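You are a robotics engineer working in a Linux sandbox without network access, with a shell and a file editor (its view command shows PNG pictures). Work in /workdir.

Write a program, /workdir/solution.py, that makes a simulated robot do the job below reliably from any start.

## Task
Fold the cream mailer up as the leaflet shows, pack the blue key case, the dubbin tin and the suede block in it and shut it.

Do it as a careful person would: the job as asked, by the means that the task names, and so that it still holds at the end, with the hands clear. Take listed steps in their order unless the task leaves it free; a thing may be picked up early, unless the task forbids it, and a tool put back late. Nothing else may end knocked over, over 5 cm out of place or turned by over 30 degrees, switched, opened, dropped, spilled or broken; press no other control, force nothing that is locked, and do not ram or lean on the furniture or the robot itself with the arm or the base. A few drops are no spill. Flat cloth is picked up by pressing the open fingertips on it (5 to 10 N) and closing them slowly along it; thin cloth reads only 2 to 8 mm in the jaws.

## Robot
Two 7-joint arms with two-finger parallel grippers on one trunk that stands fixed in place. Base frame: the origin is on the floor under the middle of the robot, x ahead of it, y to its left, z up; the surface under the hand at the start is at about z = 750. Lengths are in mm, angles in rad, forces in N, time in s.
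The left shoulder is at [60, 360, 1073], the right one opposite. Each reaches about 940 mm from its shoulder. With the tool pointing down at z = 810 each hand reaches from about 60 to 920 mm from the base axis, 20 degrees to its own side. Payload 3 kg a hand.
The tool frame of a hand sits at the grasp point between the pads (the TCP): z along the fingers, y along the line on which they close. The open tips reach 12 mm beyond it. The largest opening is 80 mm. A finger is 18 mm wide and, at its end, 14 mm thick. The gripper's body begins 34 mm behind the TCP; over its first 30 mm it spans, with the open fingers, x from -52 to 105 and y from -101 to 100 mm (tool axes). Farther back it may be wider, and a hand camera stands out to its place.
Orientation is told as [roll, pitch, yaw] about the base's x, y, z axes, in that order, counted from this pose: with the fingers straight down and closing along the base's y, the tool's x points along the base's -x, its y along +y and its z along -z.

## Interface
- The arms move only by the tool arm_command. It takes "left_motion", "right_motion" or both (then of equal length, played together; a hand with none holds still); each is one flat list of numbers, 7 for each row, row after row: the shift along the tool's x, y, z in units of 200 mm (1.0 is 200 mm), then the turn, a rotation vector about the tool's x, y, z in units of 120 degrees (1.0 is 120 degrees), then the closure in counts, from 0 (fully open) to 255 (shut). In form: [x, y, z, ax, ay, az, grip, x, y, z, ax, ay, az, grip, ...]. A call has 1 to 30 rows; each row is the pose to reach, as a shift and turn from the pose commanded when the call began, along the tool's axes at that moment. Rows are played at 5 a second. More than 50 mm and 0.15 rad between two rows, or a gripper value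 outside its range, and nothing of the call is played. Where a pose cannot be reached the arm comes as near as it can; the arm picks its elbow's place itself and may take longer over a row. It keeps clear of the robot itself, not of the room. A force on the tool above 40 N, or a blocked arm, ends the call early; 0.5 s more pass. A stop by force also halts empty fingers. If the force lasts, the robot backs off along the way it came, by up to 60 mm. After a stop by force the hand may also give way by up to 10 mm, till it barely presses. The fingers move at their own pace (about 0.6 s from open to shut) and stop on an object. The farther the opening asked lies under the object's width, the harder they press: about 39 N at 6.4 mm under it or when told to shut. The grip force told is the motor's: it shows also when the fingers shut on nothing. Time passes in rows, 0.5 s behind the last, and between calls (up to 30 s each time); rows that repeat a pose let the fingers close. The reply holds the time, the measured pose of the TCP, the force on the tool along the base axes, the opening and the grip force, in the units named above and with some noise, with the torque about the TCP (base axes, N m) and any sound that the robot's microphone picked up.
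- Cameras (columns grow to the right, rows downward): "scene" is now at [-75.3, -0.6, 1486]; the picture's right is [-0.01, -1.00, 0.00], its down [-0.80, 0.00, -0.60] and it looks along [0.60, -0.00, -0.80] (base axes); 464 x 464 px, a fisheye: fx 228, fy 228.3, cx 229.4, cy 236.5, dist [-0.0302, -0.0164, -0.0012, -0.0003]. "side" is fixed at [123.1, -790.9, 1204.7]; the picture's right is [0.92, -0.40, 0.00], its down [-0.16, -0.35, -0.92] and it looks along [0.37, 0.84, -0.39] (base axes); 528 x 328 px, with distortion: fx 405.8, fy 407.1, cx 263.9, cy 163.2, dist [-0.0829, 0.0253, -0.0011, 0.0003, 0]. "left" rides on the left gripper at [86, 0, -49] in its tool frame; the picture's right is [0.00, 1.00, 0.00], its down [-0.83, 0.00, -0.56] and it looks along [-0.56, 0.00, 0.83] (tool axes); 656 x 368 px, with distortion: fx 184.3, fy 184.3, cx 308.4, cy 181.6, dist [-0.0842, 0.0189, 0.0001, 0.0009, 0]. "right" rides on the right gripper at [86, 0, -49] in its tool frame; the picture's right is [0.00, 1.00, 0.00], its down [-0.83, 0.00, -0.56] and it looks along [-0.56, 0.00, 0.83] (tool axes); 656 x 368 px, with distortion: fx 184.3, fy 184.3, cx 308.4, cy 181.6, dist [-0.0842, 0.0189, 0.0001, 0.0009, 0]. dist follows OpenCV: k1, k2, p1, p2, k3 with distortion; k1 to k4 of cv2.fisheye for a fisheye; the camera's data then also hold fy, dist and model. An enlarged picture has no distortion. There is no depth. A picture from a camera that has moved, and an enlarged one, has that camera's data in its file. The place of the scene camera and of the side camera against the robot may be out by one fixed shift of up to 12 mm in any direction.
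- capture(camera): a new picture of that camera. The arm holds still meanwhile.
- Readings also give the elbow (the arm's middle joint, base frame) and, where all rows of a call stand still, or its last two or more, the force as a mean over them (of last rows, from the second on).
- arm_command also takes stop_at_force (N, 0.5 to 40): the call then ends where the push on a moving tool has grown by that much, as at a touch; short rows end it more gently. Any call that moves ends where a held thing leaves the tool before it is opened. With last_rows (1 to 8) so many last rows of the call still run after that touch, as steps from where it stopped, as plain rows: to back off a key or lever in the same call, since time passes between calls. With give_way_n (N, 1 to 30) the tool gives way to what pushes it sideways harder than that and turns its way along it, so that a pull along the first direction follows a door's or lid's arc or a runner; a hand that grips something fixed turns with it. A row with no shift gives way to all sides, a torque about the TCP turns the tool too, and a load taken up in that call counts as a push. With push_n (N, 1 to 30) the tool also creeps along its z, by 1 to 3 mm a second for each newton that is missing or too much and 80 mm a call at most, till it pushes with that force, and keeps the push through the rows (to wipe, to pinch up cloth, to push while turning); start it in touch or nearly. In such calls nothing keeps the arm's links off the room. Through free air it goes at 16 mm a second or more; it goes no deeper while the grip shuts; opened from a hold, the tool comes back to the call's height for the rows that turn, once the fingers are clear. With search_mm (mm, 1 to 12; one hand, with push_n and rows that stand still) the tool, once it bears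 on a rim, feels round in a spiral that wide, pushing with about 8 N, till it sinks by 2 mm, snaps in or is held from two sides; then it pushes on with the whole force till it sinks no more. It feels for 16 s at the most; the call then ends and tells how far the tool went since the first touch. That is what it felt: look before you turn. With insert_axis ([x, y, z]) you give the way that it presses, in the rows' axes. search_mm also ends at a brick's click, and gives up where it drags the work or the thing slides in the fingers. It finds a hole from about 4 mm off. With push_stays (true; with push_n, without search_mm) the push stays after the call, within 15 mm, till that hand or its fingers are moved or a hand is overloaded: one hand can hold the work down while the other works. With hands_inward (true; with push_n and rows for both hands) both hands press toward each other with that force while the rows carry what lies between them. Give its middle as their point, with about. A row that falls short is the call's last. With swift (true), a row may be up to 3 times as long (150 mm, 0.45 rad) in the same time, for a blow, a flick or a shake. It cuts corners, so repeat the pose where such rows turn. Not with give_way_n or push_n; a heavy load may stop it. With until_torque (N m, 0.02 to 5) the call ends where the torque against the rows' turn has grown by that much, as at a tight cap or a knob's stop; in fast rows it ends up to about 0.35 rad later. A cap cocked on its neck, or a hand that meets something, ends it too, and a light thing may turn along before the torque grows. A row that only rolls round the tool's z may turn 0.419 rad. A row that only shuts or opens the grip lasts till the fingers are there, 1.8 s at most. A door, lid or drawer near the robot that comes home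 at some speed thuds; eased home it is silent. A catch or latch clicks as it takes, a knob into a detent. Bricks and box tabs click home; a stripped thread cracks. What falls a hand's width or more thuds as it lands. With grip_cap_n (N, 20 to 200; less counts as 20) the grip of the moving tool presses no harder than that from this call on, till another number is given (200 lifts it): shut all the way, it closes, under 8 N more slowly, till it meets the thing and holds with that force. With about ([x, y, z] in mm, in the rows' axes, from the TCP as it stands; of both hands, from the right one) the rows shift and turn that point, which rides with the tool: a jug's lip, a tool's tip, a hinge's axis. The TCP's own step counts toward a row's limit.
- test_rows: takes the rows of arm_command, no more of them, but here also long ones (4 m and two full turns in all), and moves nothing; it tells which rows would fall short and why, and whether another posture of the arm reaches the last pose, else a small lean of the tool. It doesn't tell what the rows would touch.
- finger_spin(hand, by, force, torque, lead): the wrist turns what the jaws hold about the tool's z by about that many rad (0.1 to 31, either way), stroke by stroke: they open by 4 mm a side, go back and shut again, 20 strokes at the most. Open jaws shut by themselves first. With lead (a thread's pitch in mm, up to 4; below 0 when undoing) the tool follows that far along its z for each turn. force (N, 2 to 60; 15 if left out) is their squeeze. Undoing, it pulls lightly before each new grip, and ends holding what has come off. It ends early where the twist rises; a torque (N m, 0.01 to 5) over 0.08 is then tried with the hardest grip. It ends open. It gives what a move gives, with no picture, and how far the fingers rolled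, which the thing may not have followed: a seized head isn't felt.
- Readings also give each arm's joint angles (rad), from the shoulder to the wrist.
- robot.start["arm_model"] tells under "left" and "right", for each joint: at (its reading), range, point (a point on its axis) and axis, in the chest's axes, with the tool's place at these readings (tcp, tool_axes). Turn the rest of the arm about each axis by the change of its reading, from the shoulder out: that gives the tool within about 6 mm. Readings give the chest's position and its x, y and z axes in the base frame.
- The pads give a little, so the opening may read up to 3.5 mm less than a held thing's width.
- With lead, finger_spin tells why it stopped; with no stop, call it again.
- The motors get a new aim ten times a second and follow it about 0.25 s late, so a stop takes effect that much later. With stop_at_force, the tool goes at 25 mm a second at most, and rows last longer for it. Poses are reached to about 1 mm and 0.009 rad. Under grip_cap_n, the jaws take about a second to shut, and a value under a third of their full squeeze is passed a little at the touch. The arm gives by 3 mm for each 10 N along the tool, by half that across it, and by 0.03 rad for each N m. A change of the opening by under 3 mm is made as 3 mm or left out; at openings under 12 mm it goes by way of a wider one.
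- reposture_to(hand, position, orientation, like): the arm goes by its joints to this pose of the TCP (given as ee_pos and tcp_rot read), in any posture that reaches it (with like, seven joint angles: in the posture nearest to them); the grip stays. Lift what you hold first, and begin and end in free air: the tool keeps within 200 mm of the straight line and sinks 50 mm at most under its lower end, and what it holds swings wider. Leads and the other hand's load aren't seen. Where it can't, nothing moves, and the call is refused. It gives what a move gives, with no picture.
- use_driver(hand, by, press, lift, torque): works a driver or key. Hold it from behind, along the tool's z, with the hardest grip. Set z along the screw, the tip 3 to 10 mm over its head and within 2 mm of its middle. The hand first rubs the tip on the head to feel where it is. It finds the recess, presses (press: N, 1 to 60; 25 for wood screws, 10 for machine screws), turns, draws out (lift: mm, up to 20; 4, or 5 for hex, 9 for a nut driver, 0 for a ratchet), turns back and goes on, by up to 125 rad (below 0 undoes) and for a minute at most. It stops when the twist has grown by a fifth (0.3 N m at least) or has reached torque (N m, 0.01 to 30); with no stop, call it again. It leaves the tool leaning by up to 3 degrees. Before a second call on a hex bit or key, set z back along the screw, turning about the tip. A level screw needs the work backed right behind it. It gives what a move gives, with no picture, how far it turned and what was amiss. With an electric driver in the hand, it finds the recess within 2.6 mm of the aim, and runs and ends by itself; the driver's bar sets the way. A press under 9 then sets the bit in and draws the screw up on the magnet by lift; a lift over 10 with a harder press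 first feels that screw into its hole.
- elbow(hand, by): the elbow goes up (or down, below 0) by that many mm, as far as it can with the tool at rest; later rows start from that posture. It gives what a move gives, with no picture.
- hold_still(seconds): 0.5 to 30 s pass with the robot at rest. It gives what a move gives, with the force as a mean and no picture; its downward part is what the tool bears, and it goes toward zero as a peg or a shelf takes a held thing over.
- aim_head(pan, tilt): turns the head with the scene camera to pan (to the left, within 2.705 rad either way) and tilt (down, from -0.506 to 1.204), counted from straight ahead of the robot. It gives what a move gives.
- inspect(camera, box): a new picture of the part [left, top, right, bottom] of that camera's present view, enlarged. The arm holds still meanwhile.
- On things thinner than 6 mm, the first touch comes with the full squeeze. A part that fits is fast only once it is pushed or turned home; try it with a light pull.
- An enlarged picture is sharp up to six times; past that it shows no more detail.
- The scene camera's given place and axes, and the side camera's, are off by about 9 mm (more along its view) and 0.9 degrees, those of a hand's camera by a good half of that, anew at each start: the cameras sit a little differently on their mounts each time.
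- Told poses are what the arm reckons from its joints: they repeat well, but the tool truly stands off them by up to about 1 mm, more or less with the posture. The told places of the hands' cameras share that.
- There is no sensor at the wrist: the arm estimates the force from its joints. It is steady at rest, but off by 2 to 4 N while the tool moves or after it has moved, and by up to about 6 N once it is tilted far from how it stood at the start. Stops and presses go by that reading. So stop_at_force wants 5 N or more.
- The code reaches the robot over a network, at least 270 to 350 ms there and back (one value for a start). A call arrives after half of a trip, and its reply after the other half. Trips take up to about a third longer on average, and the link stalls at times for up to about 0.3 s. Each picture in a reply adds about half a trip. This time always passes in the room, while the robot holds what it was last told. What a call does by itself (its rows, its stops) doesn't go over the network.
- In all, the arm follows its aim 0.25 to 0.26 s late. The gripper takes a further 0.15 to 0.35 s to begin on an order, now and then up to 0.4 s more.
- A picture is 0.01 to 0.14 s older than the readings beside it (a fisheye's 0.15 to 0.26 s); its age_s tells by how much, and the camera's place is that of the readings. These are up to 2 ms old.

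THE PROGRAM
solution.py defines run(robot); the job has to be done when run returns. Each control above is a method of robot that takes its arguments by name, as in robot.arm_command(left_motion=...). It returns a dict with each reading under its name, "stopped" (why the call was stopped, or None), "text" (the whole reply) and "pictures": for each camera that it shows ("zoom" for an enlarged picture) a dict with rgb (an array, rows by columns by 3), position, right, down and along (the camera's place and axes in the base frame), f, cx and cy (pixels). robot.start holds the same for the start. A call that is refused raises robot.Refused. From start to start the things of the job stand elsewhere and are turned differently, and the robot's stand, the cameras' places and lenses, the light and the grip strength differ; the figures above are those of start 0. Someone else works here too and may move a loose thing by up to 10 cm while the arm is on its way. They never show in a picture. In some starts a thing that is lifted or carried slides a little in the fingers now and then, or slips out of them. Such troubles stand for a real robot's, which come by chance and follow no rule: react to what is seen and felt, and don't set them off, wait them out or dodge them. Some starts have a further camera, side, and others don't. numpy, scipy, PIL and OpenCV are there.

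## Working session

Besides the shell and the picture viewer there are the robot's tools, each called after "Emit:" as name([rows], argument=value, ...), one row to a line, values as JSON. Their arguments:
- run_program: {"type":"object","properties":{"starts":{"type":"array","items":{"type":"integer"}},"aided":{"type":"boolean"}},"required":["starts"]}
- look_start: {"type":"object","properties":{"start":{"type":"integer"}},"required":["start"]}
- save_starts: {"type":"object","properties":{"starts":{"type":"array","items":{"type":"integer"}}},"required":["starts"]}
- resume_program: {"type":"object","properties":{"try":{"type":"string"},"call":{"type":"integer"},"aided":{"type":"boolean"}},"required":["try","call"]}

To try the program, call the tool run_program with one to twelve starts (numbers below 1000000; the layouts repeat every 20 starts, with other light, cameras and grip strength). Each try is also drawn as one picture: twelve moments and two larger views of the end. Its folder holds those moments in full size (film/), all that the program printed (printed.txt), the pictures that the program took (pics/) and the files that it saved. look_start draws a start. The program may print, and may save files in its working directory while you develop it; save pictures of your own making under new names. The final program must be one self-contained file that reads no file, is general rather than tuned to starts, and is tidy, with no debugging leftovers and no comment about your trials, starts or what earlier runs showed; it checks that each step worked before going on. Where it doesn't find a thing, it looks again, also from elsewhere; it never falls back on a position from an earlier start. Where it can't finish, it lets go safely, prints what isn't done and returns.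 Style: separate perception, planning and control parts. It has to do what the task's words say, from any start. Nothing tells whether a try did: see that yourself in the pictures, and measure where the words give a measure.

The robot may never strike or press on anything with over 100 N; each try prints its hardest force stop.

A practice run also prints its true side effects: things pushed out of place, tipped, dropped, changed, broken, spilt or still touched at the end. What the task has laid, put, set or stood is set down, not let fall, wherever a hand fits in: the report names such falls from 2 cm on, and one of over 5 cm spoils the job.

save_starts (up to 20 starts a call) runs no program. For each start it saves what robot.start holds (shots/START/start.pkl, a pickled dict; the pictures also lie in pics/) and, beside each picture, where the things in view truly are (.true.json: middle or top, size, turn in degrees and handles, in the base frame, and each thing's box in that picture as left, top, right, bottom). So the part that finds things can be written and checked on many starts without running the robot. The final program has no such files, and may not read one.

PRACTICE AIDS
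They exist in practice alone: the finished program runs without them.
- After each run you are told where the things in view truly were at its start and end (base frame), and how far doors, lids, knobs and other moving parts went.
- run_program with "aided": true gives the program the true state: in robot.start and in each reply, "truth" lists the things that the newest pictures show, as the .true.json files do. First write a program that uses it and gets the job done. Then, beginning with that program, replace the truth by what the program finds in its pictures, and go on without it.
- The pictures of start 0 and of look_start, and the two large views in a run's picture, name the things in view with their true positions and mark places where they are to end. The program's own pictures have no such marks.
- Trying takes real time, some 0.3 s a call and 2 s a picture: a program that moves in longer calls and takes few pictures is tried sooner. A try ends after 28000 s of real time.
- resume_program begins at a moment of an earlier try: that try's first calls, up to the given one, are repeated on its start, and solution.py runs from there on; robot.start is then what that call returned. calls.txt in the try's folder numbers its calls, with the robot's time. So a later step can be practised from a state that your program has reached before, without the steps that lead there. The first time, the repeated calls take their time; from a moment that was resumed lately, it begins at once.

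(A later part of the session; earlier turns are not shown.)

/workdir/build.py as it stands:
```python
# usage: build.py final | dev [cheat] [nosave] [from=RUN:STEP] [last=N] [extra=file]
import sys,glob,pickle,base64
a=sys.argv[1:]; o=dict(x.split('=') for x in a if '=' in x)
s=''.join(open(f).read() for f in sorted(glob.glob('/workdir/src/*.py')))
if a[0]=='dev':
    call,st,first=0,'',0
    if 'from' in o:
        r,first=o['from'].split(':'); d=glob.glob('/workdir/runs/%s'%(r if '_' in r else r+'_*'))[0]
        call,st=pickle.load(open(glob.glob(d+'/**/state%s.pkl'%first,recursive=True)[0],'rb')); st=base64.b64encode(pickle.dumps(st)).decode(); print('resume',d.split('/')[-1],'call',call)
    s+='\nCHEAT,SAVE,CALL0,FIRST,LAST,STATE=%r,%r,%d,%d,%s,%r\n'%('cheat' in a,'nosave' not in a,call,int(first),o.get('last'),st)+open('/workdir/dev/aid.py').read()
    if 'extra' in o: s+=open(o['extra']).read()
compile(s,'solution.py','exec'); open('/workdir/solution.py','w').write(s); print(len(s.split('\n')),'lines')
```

Emit:
run_program(starts=[40], aided=true)

```text
start 40: the program ran to its end; ended at 91 s after 45 calls; force stops 0; side effects: none; picture: runs/052_start40/film.png
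truly, at the start (base frame, mm): cream mailer middle [408.0, 44.0, 751.0], turned -112.0 degrees; blue key case middle [676.0, 262.0, 758.0], turned 77.0 degrees; cream mailer inside top [412.0, 42.0, 753.0], turned -112.0 degrees; dubbin tin middle [428.0, -261.0, 758.0], turned 13.0 degrees; suede block middle [553.0, -365.0, 758.0], turned -113.0 degrees; cream mailer left wall top middle [468.0, 189.0, 751.0], turned to 0.0 degrees (shut 90.0, open 0.0); cream mailer left inner wall middle [481.0, 220.0, 751.0], turned to 0.0 degrees (shut 90.0, open 0.0); cream mailer left back ear middle [531.0, 117.0, 751.0], turned to 0.0 degrees (shut 90.0, open 0.0); cream mailer left outer wall middle [455.0, 158.0, 751.0], turned to -0.0 degrees (shut 90.0, open 0.0); cream mailer left lid wing middle [608.0, 74.0, 751.0], turned to 0.0 degrees (shut 90.0, open 0.0); cream mailer left front ear middle [373.0, 182.0, 751.0], turned to -0.0 degrees (shut 90.0, open 0.0); cream mailer right lid wing middle [528.0, -119.0, 751.0], turned to 0.0 degrees (shut 90.0, open 0.0); cream mailer back wall middle [489.0, 10.0, 751.0], turned to -0.0 degrees (shut 90.0, open 0.0); cream mailer right back ear middle [443.0, -95.0, 751.0], turned to 0.0 degrees (shut 90.0, open 0.0); cream mailer right inner wall middle [335.0, -133.0, 751.0], turned to 0.0 degrees (shut 90.0, open 0.0); cream mailer lid middle [567.0, -22.0, 751.0], turned to -0.0 degrees (shut 90.0, open 0.0)
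truly, at the end (base frame, mm): cream mailer middle [408.0, 44.0, 751.0], turned -112.0 degrees; blue key case middle [676.0, 262.0, 758.0], turned 77.0 degrees; cream mailer inside top [412.0, 42.0, 753.0], turned -112.0 degrees; dubbin tin middle [402.0, -300.0, 758.0], turned 12.0 degrees; suede block middle [553.0, -365.0, 758.0], turned -113.0 degrees; cream mailer right inner wall middle [335.0, -133.0, 751.0], turned to 0.0 degrees (shut 90.0, open 0.0); cream mailer right lid wing middle [528.0, -119.0, 751.0], turned to 0.0 degrees (shut 90.0, open 0.0); cream mailer right back ear middle [443.0, -95.0, 751.0], turned to 0.0 degrees (shut 90.0, open 0.0); cream mailer right wall top middle [348.0, -102.0, 751.0], turned to 0.0 degrees (shut 90.0, open 0.0); cream mailer right outer wall middle [361.0, -71.0, 751.0], turned to -0.0 degrees (shut 90.0, open 0.0); cream mailer lid middle [567.0, -22.0, 751.0], turned to -0.0 degrees (shut 90.0, open 0.0); cream mailer right front ear middle [285.0, -30.0, 751.0], turned to -0.0 degrees (shut 90.0, open 0.0); cream mailer back wall middle [489.0, 10.0, 751.0], turned to -0.0 degrees (shut 90.0, open 0.0); cream mailer tuck flap middle [643.0, -53.0, 751.0], turned to -0.0 degrees (shut 90.0, open 0.0); leaflet middle [773.0, -80.0, 895.0], turned -101.0 degrees; cream mailer left inner wall middle [481.0, 220.0, 751.0], turned to 0.0 degrees (shut 90.0, open 0.0)
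truly, parts that move: cream mailer left wall top turns from 90 (shut) to 0 (open) degrees: 0 at the start, 0 to 0 on the way, 0 at the end; cream mailer left inner wall turns from 90 (shut) to 0 (open) degrees: 0 at the start, 0 to 0 on the way, 0 at the end; cream mailer left back ear turns from 90 (shut) to 0 (open) degrees: 0 at the start, 0 to 0 on the way, 0 at the end; cream mailer left outer wall turns from 90 (shut) to 0 (open) degrees: -0 at the start, -0 to -0 on the way, -0 at the end; cream mailer left lid wing turns from 90 (shut) to 0 (open) degrees: 0 at the start, 0 to 0 on the way, 0 at the end; cream mailer left front ear turns from 90 (shut) to 0 (open) degrees: -0 at the start, -0 to -0 on the way, -0 at the end; cream mailer right lid wing turns from 90 (shut) to 0 (open) degrees: 0 at the start, 0 to 0 on the way, 0 at the end; cream mailer back wall turns from 90 (shut) to 0 (open) degrees: -0 at the start, -0 to -0 on the way, -0 at the end
OK 91 s, real 132 s
```

```bash
cd /workdir; grep -v '^#' runs/052_start40/log.txt | cut -c1-150; python3 build.py dev
```

```text
== STEP 0 look the table over (call 0)
   calib s0.89 at (408.0 43.4 -112.2) err (0.1 0.1 0.1) 
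   blue key case by scene(4) at (676 262 77) err (-0.5 0.5 0.0) z 8.0 tilt 0 local (-304 165)
   dubbin tin by scene(2) at (429 -260 8) err (1.0 1.0 -4.5) z 8.0 tilt 0 local (274 134)
   suede block by scene(2) at (554 -364 67) err (0.5 1.5 0.0) z 8.0 tilt 0 local (323 289)
   bench (262 -412 408 665 -279 751 151) near (330 -15) far 455
== STEP 1 clear the work place (call 20)
   dubbin tin by right(1) at (429 -260 -7) err (1.0 0.5 -20.0) z 8.0 tilt 0 local (274 134)
   look 11s s0.90 at (408.1 43.6 -112.3) err (-0.2 0.2 0.0) 
   dubbin tin by right(1) at (384 -296 -0) err (0.5 0.0 -18.5) z 8.0 tilt 0 local (324 106)
   dubbin tin by right(1) at (384 -296 6) err (0.5 0.5 -12.5) z 8.0 tilt 0 local (324 106)
   dubbin tin by right(1) at (403 -299 7) err (1.0 0.9 -5.0) z 8.0 tilt 0 local (320 125)
2334 lines
```

Emit:
run_program(starts=[41,42,43,44,45,46,47,48,49,51,54,59], aided=true)

```text
start 41: the program ran to its end; ended at 1028 s after 468 calls; force stops 1, the hardest at 40 N; side effects: none; picture: runs/053_start41/film.png
truly, at the start (base frame, mm): cream mailer middle [434.0, -136.0, 751.0], turned -63.0 degrees; blue key case middle [533.0, 226.0, 758.0], turned -9.0 degrees; cream mailer inside top [438.0, -134.0, 753.0], turned -63.0 degrees; dubbin tin middle [626.0, -308.0, 758.0], turned 59.0 degrees; suede block middle [712.0, -278.0, 758.0], turned 34.0 degrees; cream mailer right inner wall middle [522.0, -306.0, 751.0], turned to 0.0 degrees (shut 90.0, open 0.0); cream mailer right wall top middle [506.0, -276.0, 751.0], turned to 0.0 degrees (shut 90.0, open 0.0); cream mailer right outer wall middle [491.0, -246.0, 751.0], turned to -0.0 degrees (shut 90.0, open 0.0); cream mailer right front ear middle [411.0, -277.0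, 751.0], turned to -0.0 degrees (shut 90.0, open 0.0); cream mailer right back ear middle [563.0, -199.0, 751.0], turned to 0.0 degrees (shut 90.0, open 0.0); cream mailer left wall top middle [362.0, 4.0, 751.0], turned to 0.0 degrees (shut 90.0, open 0.0); cream mailer left back ear middle [458.0, 5.0, 751.0], turned to 0.0 degrees (shut 90.0, open 0.0); cream mailer left inner wall middle [347.0, 34.0, 751.0], turned to 0.0 degrees (shut 90.0, open 0.0); cream mailer left outer wall middle [378.0, -26.0, 751.0], turned to -0.0 degrees (shut 90.0, open 0.0); cream mailer front wall middle [357.0, -176.0, 751.0], turned to 0.0 degrees (shut 90.0, open 0.0); cream mailer left lid wing middle [541.0, 36.0, 751.0], turned to 0.0 degrees (shut 90.0, open 0.0)
truly, at the end (base frame, mm): cream mailer middle [498.0, 11.0, 751.0], turned -92.0 degrees; blue key case middle [503.0, 54.0, 761.0], turned -2.0 degrees; cream mailer inside top [502.0, 11.0, 753.0], turned -92.0 degrees; dubbin tin middle [499.0, -30.0, 761.0], turned 61.0 degrees; suede block middle [502.0, 12.0, 761.0], turned -1.0 degrees; cream mailer left wall top middle [501.0, 102.0, 813.0], turned to 89.9 degrees (shut 90.0, open 0.0); cream mailer right wall top middle [495.0, -79.0, 813.0], turned to 89.8 degrees (shut 90.0, open 0.0); cream mailer left outer wall middle [501.0, 105.0, 782.0], turned to 89.5 degrees (shut 90.0, open 0.0); cream mailer left lid wing middle [502.0, 92.0, 788.0], turned to 93.8 degrees (shut 90.0, open 0.0); cream mailer left front ear middle [470.0, 103.0, 781.0], turned to 89.5 degrees (shut 90.0, open 0.0); cream mailer left inner wall middle [501.0, 98.0, 783.0], turned to 89.5 degrees (shut 90.0, open 0.0); cream mailer left back ear middle [532.0, 100.0, 780.0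], turned to 89.5 degrees (shut 90.0, open 0.0); cream mailer right outer wall middle [495.0, -82.0, 782.0], turned to 89.5 degrees (shut 90.0, open 0.0); cream mailer right lid wing middle [497.0, -65.0, 789.0], turned to 103.2 degrees (shut 90.0, open 0.0); cream mailer right front ear middle [464.0, -78.0, 781.0], turned to 89.5 degrees (shut 90.0, open 0.0); cream mailer right inner wall middle [495.0, -75.0, 783.0], turned to 89.6 degrees (shut 90.0, open 0.0)
truly, parts that move: cream mailer right inner wall turns from 90 (shut) to 0 (open) degrees: 0 at the start, 0 to 106.1 on the way, 89.6 at the end; cream mailer right wall top turns from 90 (shut) to 0 (open) degrees: 0 at the start, -0.1 to 90.3 on the way, 89.8 at the end; cream mailer right outer wall turns from 90 (shut) to 0 (open) degrees: -0 at the start, -0 to 90.4 on the way, 89.5 at the end; cream mailer right front ear turns from 90 (shut) to 0 (open) degrees: -0 at the start, -11.7 to 163.8 on the way, 89.5 at the end; cream mailer right back ear turns from 90 (shut) to 0 (open) degrees: 0 at the start, -19.5 to 152.3 on the way, 89.5 at the end; cream mailer left wall top turns from 90 (shut) to 0 (open) degrees: 0 at the start, -0.2 to 90.8 on the way, 89.9 at the end; cream mailer left back ear turns from 90 (shut) to 0 (open) degrees: 0 at the start, -19.5 to 150.7 on the way, 89.5 at the end; cream mailer left inner wall turns from 90 (shut) to 0 (open) degrees: 0 at the start, 0 to 109 on the way, 89.5 at the end
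OK 1026 s, real 2153 s

start 42: the program ran to its end; ended at 1001 s after 460 calls; force stops 0; side effects: none; picture: runs/053_start42/film.png
truly, at the start (base frame, mm): cream mailer middle [419.0, 71.0, 751.0], turned -57.0 degrees; blue key case middle [455.0, 370.0, 758.0], turned -143.0 degrees; cream mailer inside top [423.0, 74.0, 753.0], turned -57.0 degrees; dubbin tin middle [631.0, -185.0, 758.0], turned -42.0 degrees; suede block middle [429.0, -212.0, 758.0], turned -159.0 degrees; cream mailer left lid wing middle [506.0, 254.0, 751.0], turned to 0.0 degrees (shut 90.0, open 0.0); cream mailer left back ear middle [428.0, 215.0, 751.0], turned to 0.0 degrees (shut 90.0, open 0.0); cream mailer left wall top middle [332.0, 203.0, 751.0], turned to 0.0 degrees (shut 90.0, open 0.0); cream mailer left outer wall middle [351.0, 175.0, 751.0], turned to -0.0 degrees (shut 90.0, open 0.0); cream mailer left inner wall middle [314.0, 231.0, 751.0], turned to 0.0 degrees (shut 90.0, open 0.0); cream mailer lid middle [563.0, 166.0, 751.0], turned to -0.0 degrees (shut 90.0, open 0.0); cream mailer back wall middle [492.0, 119.0, 751.0], turned to -0.0 degrees (shut 90.0, open 0.0); leaflet middle [788.0, 22.0, 895.0], turned -93.0 degrees; cream mailer right inner wall middle [524.0, -88.0, 751.0], turned to 0.0 degrees (shut 90.0, open 0.0); cream mailer tuck flap middle [631.0, 211.0, 751.0], turned to -0.0 degrees (shut 90.0, open 0.0); cream mailer right wall top middle [506.0, -60.0, 751.0], turned to 0.0 degrees (shut 90.0, open 0.0)
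truly, at the end (base frame, mm): cream mailer middle [495.0, 14.0, 751.0], turned -91.0 degrees; blue key case middle [496.0, 56.0, 761.0], turned -1.0 degrees; cream mailer inside top [499.0, 14.0, 753.0], turned -91.0 degrees; dubbin tin middle [499.0, -26.0, 761.0], turned -36.0 degrees; suede block middle [497.0, 16.0, 761.0], turned 178.0 degrees; cream mailer left wall top middle [497.0, 105.0, 812.0], turned to 90.8 degrees (shut 90.0, open 0.0); cream mailer right wall top middle [493.0, -76.0, 813.0], turned to 88.6 degrees (shut 90.0, open 0.0); cream mailer left outer wall middle [497.0, 108.0, 782.0], turned to 89.5 degrees (shut 90.0, open 0.0); cream mailer left lid wing middle [498.0, 95.0, 789.0], turned to 94.0 degrees (shut 90.0, open 0.0); cream mailer left front ear middle [465.0, 105.0, 781.0], turned to 89.5 degrees (shut 90.0, open 0.0); cream mailer left inner wall middle [497.0, 101.0, 782.0], turned to 88.5 degrees (shut 90.0, open 0.0); cream mailer left back ear middle [528.0, 104.0, 781.0], turned to 89.5 degrees (shut 90.0, open 0.0); cream mailer right outer wall middle [493.0, -79.0, 782.0], turned to 89.5 degrees (shut 90.0, open 0.0); cream mailer right lid wing middle [494.0, -63.0, 790.0], turned to 103.2 degrees (shut 90.0, open 0.0); cream mailer right inner wall middle [493.0, -72.0, 783.0], turned to 90.8 degrees (shut 90.0, open 0.0); cream mailer right front ear middle [461.0, -75.0, 781.0], turned to 89.5 degrees (shut 90.0, open 0.0)
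truly, parts that move: cream mailer left lid wing turns from 90 (shut) to 0 (open) degrees: 0 at the start, 0 to 172 on the way, 94 at the end; cream mailer left back ear turns from 90 (shut) to 0 (open) degrees: 0 at the start, -22.8 to 149.7 on the way, 89.5 at the end; cream mailer left wall top turns from 90 (shut) to 0 (open) degrees: 0 at the start, -0.2 to 91.9 on the way, 90.8 at the end; cream mailer left outer wall turns from 90 (shut) to 0 (open) degrees: -0 at the start, -0.1 to 90.4 on the way, 89.5 at the end; cream mailer left inner wall turns from 90 (shut) to 0 (open) degrees: 0 at the start, 0 to 108.9 on the way, 88.5 at the end; cream mailer lid turns from 90 (shut) to 0 (open) degrees: -0 at the start, -2 to 91.5 on the way, 90.8 at the end; cream mailer back wall turns from 90 (shut) to 0 (open) degrees: -0 at the start, -0.1 to 147.1 on the way, 90 at the end; cream mailer right inner wall turns from 90 (shut) to 0 (open) degrees: 0 at the start, 0 to 108.5 on the way, 90.8 at the end
OK 1000 s, real 2080 s

start 43: the program ran to its end; ended at 1389 s after 638 calls; force stops 3, the hardest at 41 N; side effects: none; picture: runs/053_start43/film.png
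truly, at the start (base frame, mm): cream mailer middle [492.0, 107.0, 751.0], turned -52.0 degrees; blue key case middle [667.0, 376.0, 758.0], turned 166.0 degrees; cream mailer inside top [495.0, 110.0, 753.0], turned -52.0 degrees; dubbin tin middle [491.0, -146.0, 758.0], turned 54.0 degrees; suede block middle [702.0, -169.0, 758.0], turned 7.0 degrees; cream mailer right front ear middle [496.0, -36.0, 751.0], turned to -0.0 degrees (shut 90.0, open 0.0); cream mailer right inner wall middle [611.0, -43.0, 751.0], turned to 0.0 degrees (shut 90.0, open 0.0); cream mailer right wall top middle [590.0, -16.0, 751.0], turned to 0.0 degrees (shut 90.0, open 0.0); cream mailer right outer wall middle [569.0, 10.0, 751.0], turned to -0.0 degrees (shut 90.0, open 0.0); cream mailer left back ear middle [488.0, 251.0, 751.0], turned to 0.0 degrees (shut 90.0, open 0.0); cream mailer left outer wall middle [415.0, 205.0, 751.0], turned to -0.0 degrees (shut 90.0, open 0.0); cream mailer left wall top middle [394.0, 231.0, 751.0], turned to 0.0 degrees (shut 90.0, open 0.0); cream mailer left inner wall middle [374.0, 257.0, 751.0], turned to 0.0 degrees (shut 90.0, open 0.0); cream mailer left lid wing middle [563.0, 297.0, 751.0], turned to 0.0 degrees (shut 90.0, open 0.0); cream mailer back wall middle [560.0, 161.0, 751.0], turned to -0.0 degrees (shut 90.0, open 0.0); cream mailer front wall middle [424.0, 54.0, 751.0], turned to 0.0 degrees (shut 90.0, open 0.0)
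truly, at the end (base frame, mm): cream mailer middle [503.0, 96.0, 751.0], turned -97.0 degrees; blue key case middle [510.0, 139.0, 761.0], turned 174.0 degrees; cream mailer inside top [507.0, 96.0, 753.0], turned -97.0 degrees; dubbin tin middle [502.0, 55.0, 761.0], turned 51.0 degrees; suede block middle [508.0, 97.0, 761.0], turned -7.0 degrees; cream mailer left wall top middle [514.0, 186.0, 813.0], turned to 89.6 degrees (shut 90.0, open 0.0); cream mailer left lid wing middle [514.0, 176.0, 789.0], turned to 93.8 degrees (shut 90.0, open 0.0); cream mailer left front ear middle [482.0, 190.0, 781.0], turned to 89.5 degrees (shut 90.0, open 0.0); cream mailer left outer wall middle [514.0, 189.0, 782.0], turned to 89.5 degrees (shut 90.0, open 0.0); cream mailer left inner wall middle [514.0, 182.0, 783.0], turned to 89.7 degrees (shut 90.0, open 0.0); cream mailer left back ear middle [545.0, 182.0, 781.0], turned to 89.5 degrees (shut 90.0, open 0.0); cream mailer lid middle [504.0, 96.0, 811.0], turned to 91.3 degrees (shut 90.0, open 0.0); cream mailer tuck flap middle [450.0, 103.0, 783.0], turned to 88.2 degrees (shut 90.0, open 0.0); cream mailer front wall middle [446.0, 103.0, 782.0], turned to 89.3 degrees (shut 90.0, open 0.0); cream mailer back wall middle [559.0, 89.0, 782.0], turned to 90.2 degrees (shut 90.0, open 0.0); cream mailer right wall top middle [491.0, 7.0, 813.0], turned to 87.0 degrees (shut 90.0, open 0.0)
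truly, parts that move: cream mailer right front ear turns from 90 (shut) to 0 (open) degrees: -0 at the start, -10.8 to 162.4 on the way, 89.5 at the end; cream mailer right inner wall turns from 90 (shut) to 0 (open) degrees: 0 at the start, 0 to 111.9 on the way, 92.3 at the end; cream mailer right wall top turns from 90 (shut) to 0 (open) degrees: 0 at the start, -0.1 to 89.2 on the way, 87 at the end; cream mailer right outer wall turns from 90 (shut) to 0 (open) degrees: -0 at the start, -0 to 90.7 on the way, 89.5 at the end; cream mailer left back ear turns from 90 (shut) to 0 (open) degrees: 0 at the start, -25.2 to 150.7 on the way, 89.5 at the end; cream mailer left outer wall turns from 90 (shut) to 0 (open) degrees: -0 at the start, -0 to 90.4 on the way, 89.5 at the end; cream mailer left wall top turns from 90 (shut) to 0 (open) degrees: 0 at the start, -0.1 to 99.3 on the way, 89.6 at the end; cream mailer left inner wall turns from 90 (shut) to 0 (open) degrees: 0 at the start, 0 to 106.1 on the way, 89.7 at the end
OK 1388 s, real 2771 s

start 44: the program ran to its end; ended at 1070 s after 465 calls; force stops 1, the hardest at 40 N; side effects: none; picture: runs/053_start44/film.png
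truly, at the start (base frame, mm): cream mailer middle [497.0, 30.0, 751.0], turned -179.0 degrees; blue key case middle [624.0, 350.0, 758.0], turned 118.0 degrees; cream mailer inside top [497.0, 26.0, 753.0], turned -179.0 degrees; dubbin tin middle [708.0, -252.0, 758.0], turned -173.0 degrees; suede block middle [307.0, -218.0, 758.0], turned 91.0 degrees; cream mailer left front ear middle [609.0, 119.0, 751.0], turned to -0.0 degrees (shut 90.0, open 0.0); leaflet middle [814.0, 124.0, 895.0], turned -88.0 degrees; cream mailer front wall middle [494.0, 117.0, 751.0], turned to 0.0 degrees (shut 90.0, open 0.0); cream mailer lid middle [501.0, -142.0, 751.0], turned to -0.0 degrees (shut 90.0, open 0.0); cream mailer tuck flap middle [503.0, -224.0, 751.0], turned to -0.0 degrees (shut 90.0, open 0.0); cream mailer left outer wall middle [621.0, 33.0, 751.0], turned to -0.0 degrees (shut 90.0, open 0.0); cream mailer left wall top middle [654.0, 34.0, 751.0], turned to 0.0 degrees (shut 90.0, open 0.0); cream mailer right lid wing middle [397.0, -145.0, 751.0], turned to 0.0 degrees (shut 90.0, open 0.0); cream mailer left inner wall middle [688.0, 35.0, 751.0], turned to 0.0 degrees (shut 90.0, open 0.0); cream mailer back wall middle [499.0, -57.0, 751.0], turned to -0.0 degrees (shut 90.0, open 0.0); cream mailer left lid wing middle [605.0, -140.0, 751.0], turned to 0.0 degrees (shut 90.0, open 0.0)
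truly, at the end (base frame, mm): cream mailer middle [495.0, 6.0, 751.0], turned -93.0 degrees; blue key case middle [497.0, 50.0, 761.0], turned 178.0 degrees; cream mailer inside top [499.0, 6.0, 753.0], turned -93.0 degrees; dubbin tin middle [495.0, -35.0, 761.0], turned -175.0 degrees; suede block middle [501.0, 7.0, 761.0], turned -2.0 degrees; cream mailer left wall top middle [499.0, 97.0, 812.0], turned to 92.0 degrees (shut 90.0, open 0.0); cream mailer right wall top middle [491.0, -84.0, 813.0], turned to 89.8 degrees (shut 90.0, open 0.0); cream mailer left outer wall middle [499.0, 100.0, 782.0], turned to 89.5 degrees (shut 90.0, open 0.0); cream mailer left lid wing middle [500.0, 84.0, 789.0], turned to 100.6 degrees (shut 90.0, open 0.0); cream mailer left front ear middle [467.0, 98.0, 781.0], turned to 89.5 degrees (shut 90.0, open 0.0); cream mailer left inner wall middle [499.0, 93.0, 782.0], turned to 87.3 degrees (shut 90.0, open 0.0); cream mailer right outer wall middle [490.0, -87.0, 782.0], turned to 89.5 degrees (shut 90.0, open 0.0); cream mailer left back ear middle [531.0, 95.0, 781.0], turned to 89.5 degrees (shut 90.0, open 0.0); cream mailer right lid wing middle [493.0, -70.0, 789.0], turned to 103.2 degrees (shut 90.0, open 0.0); cream mailer right inner wall middle [491.0, -80.0, 783.0], turned to 89.5 degrees (shut 90.0, open 0.0); cream mailer right front ear middle [459.0, -82.0, 781.0], turned to 89.5 degrees (shut 90.0, open 0.0)
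truly, parts that move: cream mailer left front ear turns from 90 (shut) to 0 (open) degrees: -0 at the start, -18.6 to 165.4 on the way, 89.5 at the end; cream mailer front wall turns from 90 (shut) to 0 (open) degrees: 0 at the start, 0 to 145.8 on the way, 89.3 at the end; cream mailer lid turns from 90 (shut) to 0 (open) degrees: -0 at the start, -1.7 to 91.5 on the way, 91.4 at the end; cream mailer tuck flap turns from 90 (shut) to 0 (open) degrees: -0 at the start, -0 to 115.6 on the way, 88.1 at the end; cream mailer left outer wall turns from 90 (shut) to 0 (open) degrees: -0 at the start, -0 to 90.4 on the way, 89.5 at the end; cream mailer left wall top turns from 90 (shut) to 0 (open) degrees: 0 at the start, -0.2 to 93.2 on the way, 92 at the end; cream mailer right lid wing turns from 90 (shut) to 0 (open) degrees: 0 at the start, 0 to 172 on the way, 103.2 at the end; cream mailer left inner wall turns from 90 (shut) to 0 (open) degrees: 0 at the start, 0 to 106.2 on the way, 87.3 at the end
OK 1068 s, real 2218 s

start 45: the program ran to its end; ended at 1036 s after 462 calls; force stops 2, the hardest at 41 N; side effects: none; picture: runs/053_start45/film.png
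truly, at the start (base frame, mm): cream mailer middle [406.0, -7.0, 751.0], turned -66.0 degrees; blue key case middle [642.0, 331.0, 758.0], turned 67.0 degrees; cream mailer inside top [409.0, -5.0, 753.0], turned -66.0 degrees; dubbin tin middle [427.0, -273.0, 758.0], turned -67.0 degrees; suede block middle [632.0, -260.0, 758.0], turned 167.0 degrees; cream mailer left lid wing middle [521.0, 159.0, 751.0], turned to 0.0 degrees (shut 90.0, open 0.0); leaflet middle [778.0, 173.0, 895.0], turned -90.0 degrees; cream mailer left back ear middle [437.0, 133.0, 751.0], turned to 0.0 degrees (shut 90.0, open 0.0); cream mailer lid middle [563.0, 63.0, 751.0], turned to -0.0 degrees (shut 90.0, open 0.0); cream mailer tuck flap middle [638.0, 96.0, 751.0], turned to -0.0 degrees (shut 90.0, open 0.0); cream mailer right inner wall middle [483.0, -182.0, 751.0], turned to 0.0 degrees (shut 90.0, open 0.0); cream mailer back wall middle [485.0, 28.0, 751.0], turned to -0.0 degrees (shut 90.0, open 0.0); cream mailer right wall top middle [470.0, -151.0, 751.0], turned to 0.0 degrees (shut 90.0, open 0.0); cream mailer left outer wall middle [355.0, 106.0, 751.0], turned to -0.0 degrees (shut 90.0, open 0.0); cream mailer left wall top middle [341.0, 137.0, 751.0], turned to 0.0 degrees (shut 90.0, open 0.0); cream mailer left inner wall middle [328.0, 168.0, 751.0], turned to 0.0 degrees (shut 90.0, open 0.0)
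truly, at the end (base frame, mm): cream mailer middle [496.0, 3.0, 751.0], turned -94.0 degrees; blue key case middle [502.0, 45.0, 761.0], turned 177.0 degrees; cream mailer inside top [500.0, 2.0, 753.0], turned -94.0 degrees; dubbin tin middle [498.0, -36.0, 761.0], turned -107.0 degrees; suede block middle [504.0, 4.0, 761.0], turned 177.0 degrees; cream mailer left wall top middle [502.0, 93.0, 813.0], turned to 88.7 degrees (shut 90.0, open 0.0); cream mailer right wall top middle [490.0, -87.0, 813.0], turned to 85.5 degrees (shut 90.0, open 0.0); cream mailer left outer wall middle [503.0, 96.0, 782.0], turned to 89.5 degrees (shut 90.0, open 0.0); cream mailer left front ear middle [471.0, 95.0, 781.0], turned to 89.5 degrees (shut 90.0, open 0.0); cream mailer right outer wall middle [490.0, -91.0, 782.0], turned to 89.6 degrees (shut 90.0, open 0.0); cream mailer left lid wing middle [503.0, 81.0, 789.0], turned to 98.8 degrees (shut 90.0, open 0.0); cream mailer left inner wall middle [502.0, 89.0, 783.0], turned to 90.6 degrees (shut 90.0, open 0.0); cream mailer right lid wing middle [492.0, -74.0, 789.0], turned to 103.2 degrees (shut 90.0, open 0.0); cream mailer right inner wall middle [490.0, -84.0, 783.0], turned to 93.8 degrees (shut 90.0, open 0.0); cream mailer right back ear middle [522.0, -89.0, 781.0], turned to 89.5 degrees (shut 90.0, open 0.0); cream mailer right front ear middle [458.0, -85.0, 781.0], turned to 89.5 degrees (shut 90.0, open 0.0)
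truly, parts that move: cream mailer left lid wing turns from 90 (shut) to 0 (open) degrees: 0 at the start, 0 to 172 on the way, 98.8 at the end; cream mailer left back ear turns from 90 (shut) to 0 (open) degrees: 0 at the start, -20.1 to 153.1 on the way, 89.5 at the end; cream mailer lid turns from 90 (shut) to 0 (open) degrees: -0 at the start, -1.9 to 91.5 on the way, 91.4 at the end; cream mailer tuck flap turns from 90 (shut) to 0 (open) degrees: -0 at the start, -0 to 115.8 on the way, 88.1 at the end; cream mailer right inner wall turns from 90 (shut) to 0 (open) degrees: 0 at the start, 0 to 114.6 on the way, 93.8 at the end; cream mailer back wall turns from 90 (shut) to 0 (open) degrees: -0 at the start, -0.1 to 146 on the way, 90 at the end; cream mailer right wall top turns from 90 (shut) to 0 (open) degrees: 0 at the start, -0.1 to 86.8 on the way, 85.5 at the end; cream mailer left outer wall turns from 90 (shut) to 0 (open) degrees: -0 at the start, -0 to 90.4 on the way, 89.5 at the end
OK 1034 s, real 2167 s

start 46: the program ran to its end; ended at 1110 s after 502 calls; force stops 1, the hardest at 40 N; side effects: none; picture: runs/053_start46/film.png
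truly, at the start (base frame, mm): cream mailer middle [421.0, 49.0, 751.0], turned -79.0 degrees; blue key case middle [502.0, 341.0, 758.0], turned -62.0 degrees; cream mailer inside top [424.0, 50.0, 753.0], turned -79.0 degrees; dubbin tin middle [621.0, -203.0, 758.0], turned 161.0 degrees; suede block middle [747.0, -97.0, 758.0], turned -19.0 degrees; cream mailer right lid wing middle [610.0, -21.0, 751.0], turned to 0.0 degrees (shut 90.0, open 0.0); cream mailer right back ear middle [526.0, -48.0, 751.0], turned to 0.0 degrees (shut 90.0, open 0.0); cream mailer left lid wing middle [571.0, 184.0, 751.0], turned to 0.0 degrees (shut 90.0, open 0.0); cream mailer left back ear middle [483.0, 178.0, 751.0], turned to 0.0 degrees (shut 90.0, open 0.0); cream mailer right inner wall middle [457.0, -139.0, 751.0], turned to 0.0 degrees (shut 90.0, open 0.0); leaflet middle [795.0, 175.0, 895.0], turned -94.0 degrees; cream mailer right wall top middle [450.0, -106.0, 751.0], turned to 0.0 degrees (shut 90.0, open 0.0); cream mailer left inner wall middle [384.0, 237.0, 751.0], turned to 0.0 degrees (shut 90.0, open 0.0); cream mailer left wall top middle [391.0, 204.0, 751.0], turned to 0.0 degrees (shut 90.0, open 0.0); cream mailer right outer wall middle [444.0, -73.0, 751.0], turned to -0.0 degrees (shut 90.0, open 0.0); cream mailer left outer wall middle [397.0, 171.0, 751.0], turned to -0.0 degrees (shut 90.0, open 0.0)
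truly, at the end (base frame, mm): cream mailer middle [522.0, 52.0, 751.0], turned -87.0 degrees; blue key case middle [520.0, 95.0, 761.0], turned 1.0 degrees; cream mailer inside top [526.0, 52.0, 753.0], turned -87.0 degrees; dubbin tin middle [531.0, 8.0, 761.0], turned 178.0 degrees; suede block middle [524.0, 54.0, 761.0], turned -177.0 degrees; cream mailer left wall top middle [518.0, 142.0, 812.0], turned to 91.4 degrees (shut 90.0, open 0.0); cream mailer left lid wing middle [520.0, 133.0, 789.0], turned to 92.9 degrees (shut 90.0, open 0.0); cream mailer left outer wall middle [518.0, 145.0, 782.0], turned to 89.5 degrees (shut 90.0, open 0.0); cream mailer left front ear middle [486.0, 140.0, 781.0], turned to 89.5 degrees (shut 90.0, open 0.0); cream mailer left inner wall middle [518.0, 138.0, 782.0], turned to 88.0 degrees (shut 90.0, open 0.0); cream mailer left back ear middle [550.0, 143.0, 781.0], turned to 89.5 degrees (shut 90.0, open 0.0); cream mailer lid middle [523.0, 52.0, 811.0], turned to 91.0 degrees (shut 90.0, open 0.0); cream mailer right wall top middle [526.0, -38.0, 813.0], turned to 89.1 degrees (shut 90.0, open 0.0); cream mailer tuck flap middle [469.0, 49.0, 783.0], turned to 88.5 degrees (shut 90.0, open 0.0); cream mailer front wall middle [465.0, 49.0, 782.0], turned to 89.4 degrees (shut 90.0, open 0.0); leaflet middle [800.0, 176.0, 895.0], turned -93.0 degrees
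truly, parts that move: cream mailer right lid wing turns from 90 (shut) to 0 (open) degrees: 0 at the start, 0 to 172 on the way, 103.2 at the end; cream mailer right back ear turns from 90 (shut) to 0 (open) degrees: 0 at the start, -32.8 to 151.6 on the way, 89.5 at the end; cream mailer left lid wing turns from 90 (shut) to 0 (open) degrees: 0 at the start, 0 to 172 on the way, 92.9 at the end; cream mailer left back ear turns from 90 (shut) to 0 (open) degrees: 0 at the start, -32.8 to 151.4 on the way, 89.5 at the end; cream mailer right inner wall turns from 90 (shut) to 0 (open) degrees: 0 at the start, 0 to 110.7 on the way, 90.2 at the end; cream mailer right wall top turns from 90 (shut) to 0 (open) degrees: 0 at the start, -0.1 to 90.6 on the way, 89.1 at the end; cream mailer left inner wall turns from 90 (shut) to 0 (open) degrees: 0 at the start, 0 to 107 on the way, 88 at the end; cream mailer left wall top turns from 90 (shut) to 0 (open) degrees: 0 at the start, -0.1 to 92.6 on the way, 91.4 at the end
OK 1108 s, real 2320 s

start 47: the program ran to its end; ended at 1217 s after 541 calls; force stops 5, the hardest at 45 N; side effects: none; picture: runs/053_start47/film.png
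truly, at the start (base frame, mm): cream mailer middle [464.0, -6.0, 751.0], turned -105.0 degrees; blue key case middle [643.0, 181.0, 758.0], turned 70.0 degrees; cream mailer inside top [468.0, -7.0, 753.0], turned -105.0 degrees; dubbin tin middle [640.0, -297.0, 758.0], turned -144.0 degrees; suede block middle [524.0, -262.0, 758.0], turned -22.0 degrees; cream mailer left inner wall middle [514.0, 178.0, 751.0], turned to 0.0 degrees (shut 90.0, open 0.0); cream mailer right lid wing middle [605.0, -152.0, 751.0], turned to 0.0 degrees (shut 90.0, open 0.0); cream mailer left back ear middle [577.0, 82.0, 751.0], turned to 0.0 degrees (shut 90.0, open 0.0); cream mailer left wall top middle [505.0, 146.0, 751.0], turned to 0.0 degrees (shut 90.0, open 0.0); cream mailer right back ear middle [517.0, -140.0, 751.0], turned to 0.0 degrees (shut 90.0, open 0.0); cream mailer left lid wing middle [659.0, 50.0, 751.0], turned to 0.0 degrees (shut 90.0, open 0.0); cream mailer right inner wall middle [415.0, -191.0, 751.0], turned to 0.0 degrees (shut 90.0, open 0.0); cream mailer left outer wall middle [497.0, 113.0, 751.0], turned to -0.0 degrees (shut 90.0, open 0.0); cream mailer right wall top middle [424.0, -159.0, 751.0], turned to 0.0 degrees (shut 90.0, open 0.0); cream mailer right outer wall middle [432.0, -126.0, 751.0], turned to -0.0 degrees (shut 90.0, open 0.0); leaflet middle [874.0, 4.0, 895.0], turned -90.0 degrees
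truly, at the end (base frame, mm): cream mailer middle [496.0, 10.0, 751.0], turned -95.0 degrees; blue key case middle [503.0, 53.0, 761.0], turned 176.0 degrees; cream mailer inside top [500.0, 9.0, 753.0], turned -95.0 degrees; dubbin tin middle [497.0, -32.0, 761.0], turned -160.0 degrees; suede block middle [502.0, 9.0, 761.0], turned -5.0 degrees; cream mailer left wall top middle [504.0, 99.0, 813.0], turned to 89.9 degrees (shut 90.0, open 0.0); cream mailer right wall top middle [488.0, -80.0, 813.0], turned to 88.4 degrees (shut 90.0, open 0.0); cream mailer left outer wall middle [505.0, 103.0, 782.0], turned to 89.5 degrees (shut 90.0, open 0.0); cream mailer left lid wing middle [505.0, 90.0, 789.0], turned to 93.8 degrees (shut 90.0, open 0.0); cream mailer left front ear middle [473.0, 102.0, 781.0], turned to 89.5 degrees (shut 90.0, open 0.0); cream mailer left inner wall middle [504.0, 96.0, 783.0], turned to 89.4 degrees (shut 90.0, open 0.0); cream mailer left back ear middle [536.0, 97.0, 781.0], turned to 89.5 degrees (shut 90.0, open 0.0); cream mailer right outer wall middle [488.0, -84.0, 782.0], turned to 89.5 degrees (shut 90.0, open 0.0); cream mailer right lid wing middle [491.0, -67.0, 790.0], turned to 103.2 degrees (shut 90.0, open 0.0); cream mailer right inner wall middle [489.0, -76.0, 783.0], turned to 90.9 degrees (shut 90.0, open 0.0); cream mailer right back ear middle [520.0, -83.0, 781.0], turned to 89.5 degrees (shut 90.0, open 0.0)
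truly, parts that move: cream mailer left inner wall turns from 90 (shut) to 0 (open) degrees: 0 at the start, 0 to 112.7 on the way, 89.4 at the end; cream mailer right lid wing turns from 90 (shut) to 0 (open) degrees: 0 at the start, 0 to 172 on the way, 103.2 at the end; cream mailer left back ear turns from 90 (shut) to 0 (open) degrees: 0 at the start, -18.3 to 150.3 on the way, 89.5 at the end; cream mailer left wall top turns from 90 (shut) to 0 (open) degrees: 0 at the start, -0.2 to 91.3 on the way, 89.9 at the end; cream mailer right back ear turns from 90 (shut) to 0 (open) degrees: 0 at the start, -18.3 to 149.6 on the way, 89.5 at the end; cream mailer left lid wing turns from 90 (shut) to 0 (open) degrees: 0 at the start, 0 to 172 on the way, 93.8 at the end; cream mailer right inner wall turns from 90 (shut) to 0 (open) degrees: 0 at the start, -0.1 to 110.4 on the way, 90.9 at the end; cream mailer left outer wall turns from 90 (shut) to 0 (open) degrees: -0 at the start, -0 to 90.4 on the way, 89.5 at the end
OK 1215 s, real 2517 s

start 48: the program ran to its end; ended at 1219 s after 594 calls; force stops 2, the hardest at 40 N; side effects: none; picture: runs/053_start48/film.png
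truly, at the start (base frame, mm): cream mailer middle [489.0, 45.0, 751.0], turned -97.0 degrees; blue key case middle [472.0, 361.0, 758.0], turned 169.0 degrees; cream mailer inside top [493.0, 45.0, 753.0], turned -97.0 degrees; dubbin tin middle [385.0, -218.0, 758.0], turned -51.0 degrees; suede block middle [678.0, -237.0, 758.0], turned -14.0 degrees; cream mailer right lid wing middle [649.0, -79.0, 751.0], turned to 0.0 degrees (shut 90.0, open 0.0); cream mailer right back ear middle [561.0, -79.0, 751.0], turned to 0.0 degrees (shut 90.0, open 0.0); cream mailer right inner wall middle [467.0, -145.0, 751.0], turned to 0.0 degrees (shut 90.0, open 0.0); cream mailer left inner wall middle [511.0, 235.0, 751.0], turned to 0.0 degrees (shut 90.0, open 0.0); cream mailer left wall top middle [507.0, 202.0, 751.0], turned to 0.0 degrees (shut 90.0, open 0.0); cream mailer left back ear middle [587.0, 149.0, 751.0], turned to 0.0 degrees (shut 90.0, open 0.0); cream mailer right wall top middle [471.0, -112.0, 751.0], turned to 0.0 degrees (shut 90.0, open 0.0); cream mailer left outer wall middle [503.0, 168.0, 751.0], turned to -0.0 degrees (shut 90.0, open 0.0); cream mailer right outer wall middle [475.0, -78.0, 751.0], turned to -0.0 degrees (shut 90.0, open 0.0); cream mailer left lid wing middle [673.0, 129.0, 751.0], turned to 0.0 degrees (shut 90.0, open 0.0); cream mailer left front ear middle [417.0, 169.0, 751.0], turned to -0.0 degrees (shut 90.0, open 0.0)
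truly, at the end (base frame, mm): cream mailer middle [501.0, 10.0, 751.0], turned -93.0 degrees; blue key case middle [506.0, 52.0, 761.0], turned 178.0 degrees; cream mailer inside top [505.0, 10.0, 753.0], turned -93.0 degrees; dubbin tin middle [505.0, -32.0, 761.0], turned -79.0 degrees; suede block middle [509.0, 10.0, 761.0], turned -2.0 degrees
truly, parts that move: cream mailer right lid wing turns from 90 (shut) to 0 (open) degrees: 0 at the start, 0 to 172 on the way, 103.2 at the end; cream mailer right back ear turns from 90 (shut) to 0 (open) degrees: 0 at the start, -19.2 to 151.2 on the way, 89.5 at the end; cream mailer right inner wall turns from 90 (shut) to 0 (open) degrees: 0 at the start, 0 to 108.7 on the way, 90.2 at the end; cream mailer left inner wall turns from 90 (shut) to 0 (open) degrees: 0 at the start, 0 to 106.9 on the way, 89.6 at the end; cream mailer left wall top turns from 90 (shut) to 0 (open) degrees: 0 at the start, -0.2 to 90.6 on the way, 89.7 at the end; cream mailer left back ear turns from 90 (shut) to 0 (open) degrees: 0 at the start, -19.2 to 149.7 on the way, 89.5 at the end; cream mailer right wall top turns from 90 (shut) to 0 (open) degrees: 0 at the start, -0.1 to 90.1 on the way, 89.1 at the end; cream mailer left outer wall turns from 90 (shut) to 0 (open) degrees: -0 at the start, -0 to 90.4 on the way, 89.5 at the end
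trouble at 510 stopped in row 4 (left hand): the force on the tool passed i
trouble at 551 the suede block does not show
trouble at 590 the suede block does not show
FAILED step 9 the suede block does not show call 594

start 49: the program ran to its end; ended at 1296 s after 577 calls; force stops 32, the hardest at 63 N; side effects: none; picture: runs/053_start49/film.png
truly, at the start (base frame, mm): cream mailer middle [514.0, 136.0, 751.0], turned 147.0 degrees; blue key case middle [490.0, 380.0, 758.0], turned 68.0 degrees; cream mailer inside top [511.0, 133.0, 753.0], turned 147.0 degrees; dubbin tin middle [646.0, -102.0, 758.0], turned -90.0 degrees; suede block middle [573.0, -176.0, 758.0], turned -5.0 degrees; cream mailer right front ear middle [463.0, 271.0, 751.0], turned to -0.0 degrees (shut 90.0, open 0.0); cream mailer right outer wall middle [409.0, 204.0, 751.0], turned to -0.0 degrees (shut 90.0, open 0.0); cream mailer front wall middle [561.0, 209.0, 751.0], turned to 0.0 degrees (shut 90.0, open 0.0); cream mailer right wall top middle [381.0, 222.0, 751.0], turned to 0.0 degrees (shut 90.0, open 0.0); cream mailer right inner wall middle [353.0, 240.0, 751.0], turned to 0.0 degrees (shut 90.0, open 0.0); cream mailer right back ear middle [371.0, 127.0, 751.0], turned to 0.0 degrees (shut 90.0, open 0.0); cream mailer left lid wing middle [508.0, -66.0, 751.0], turned to 0.0 degrees (shut 90.0, open 0.0); cream mailer left back ear middle [564.0, 2.0, 751.0], turned to 0.0 degrees (shut 90.0, open 0.0); cream mailer left front ear middle [657.0, 146.0, 751.0], turned to -0.0 degrees (shut 90.0, open 0.0); cream mailer back wall middle [466.0, 63.0, 751.0], turned to -0.0 degrees (shut 90.0, open 0.0); cream mailer left inner wall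 middle [674.0, 33.0, 751.0], turned to 0.0 degrees (shut 90.0, open 0.0)
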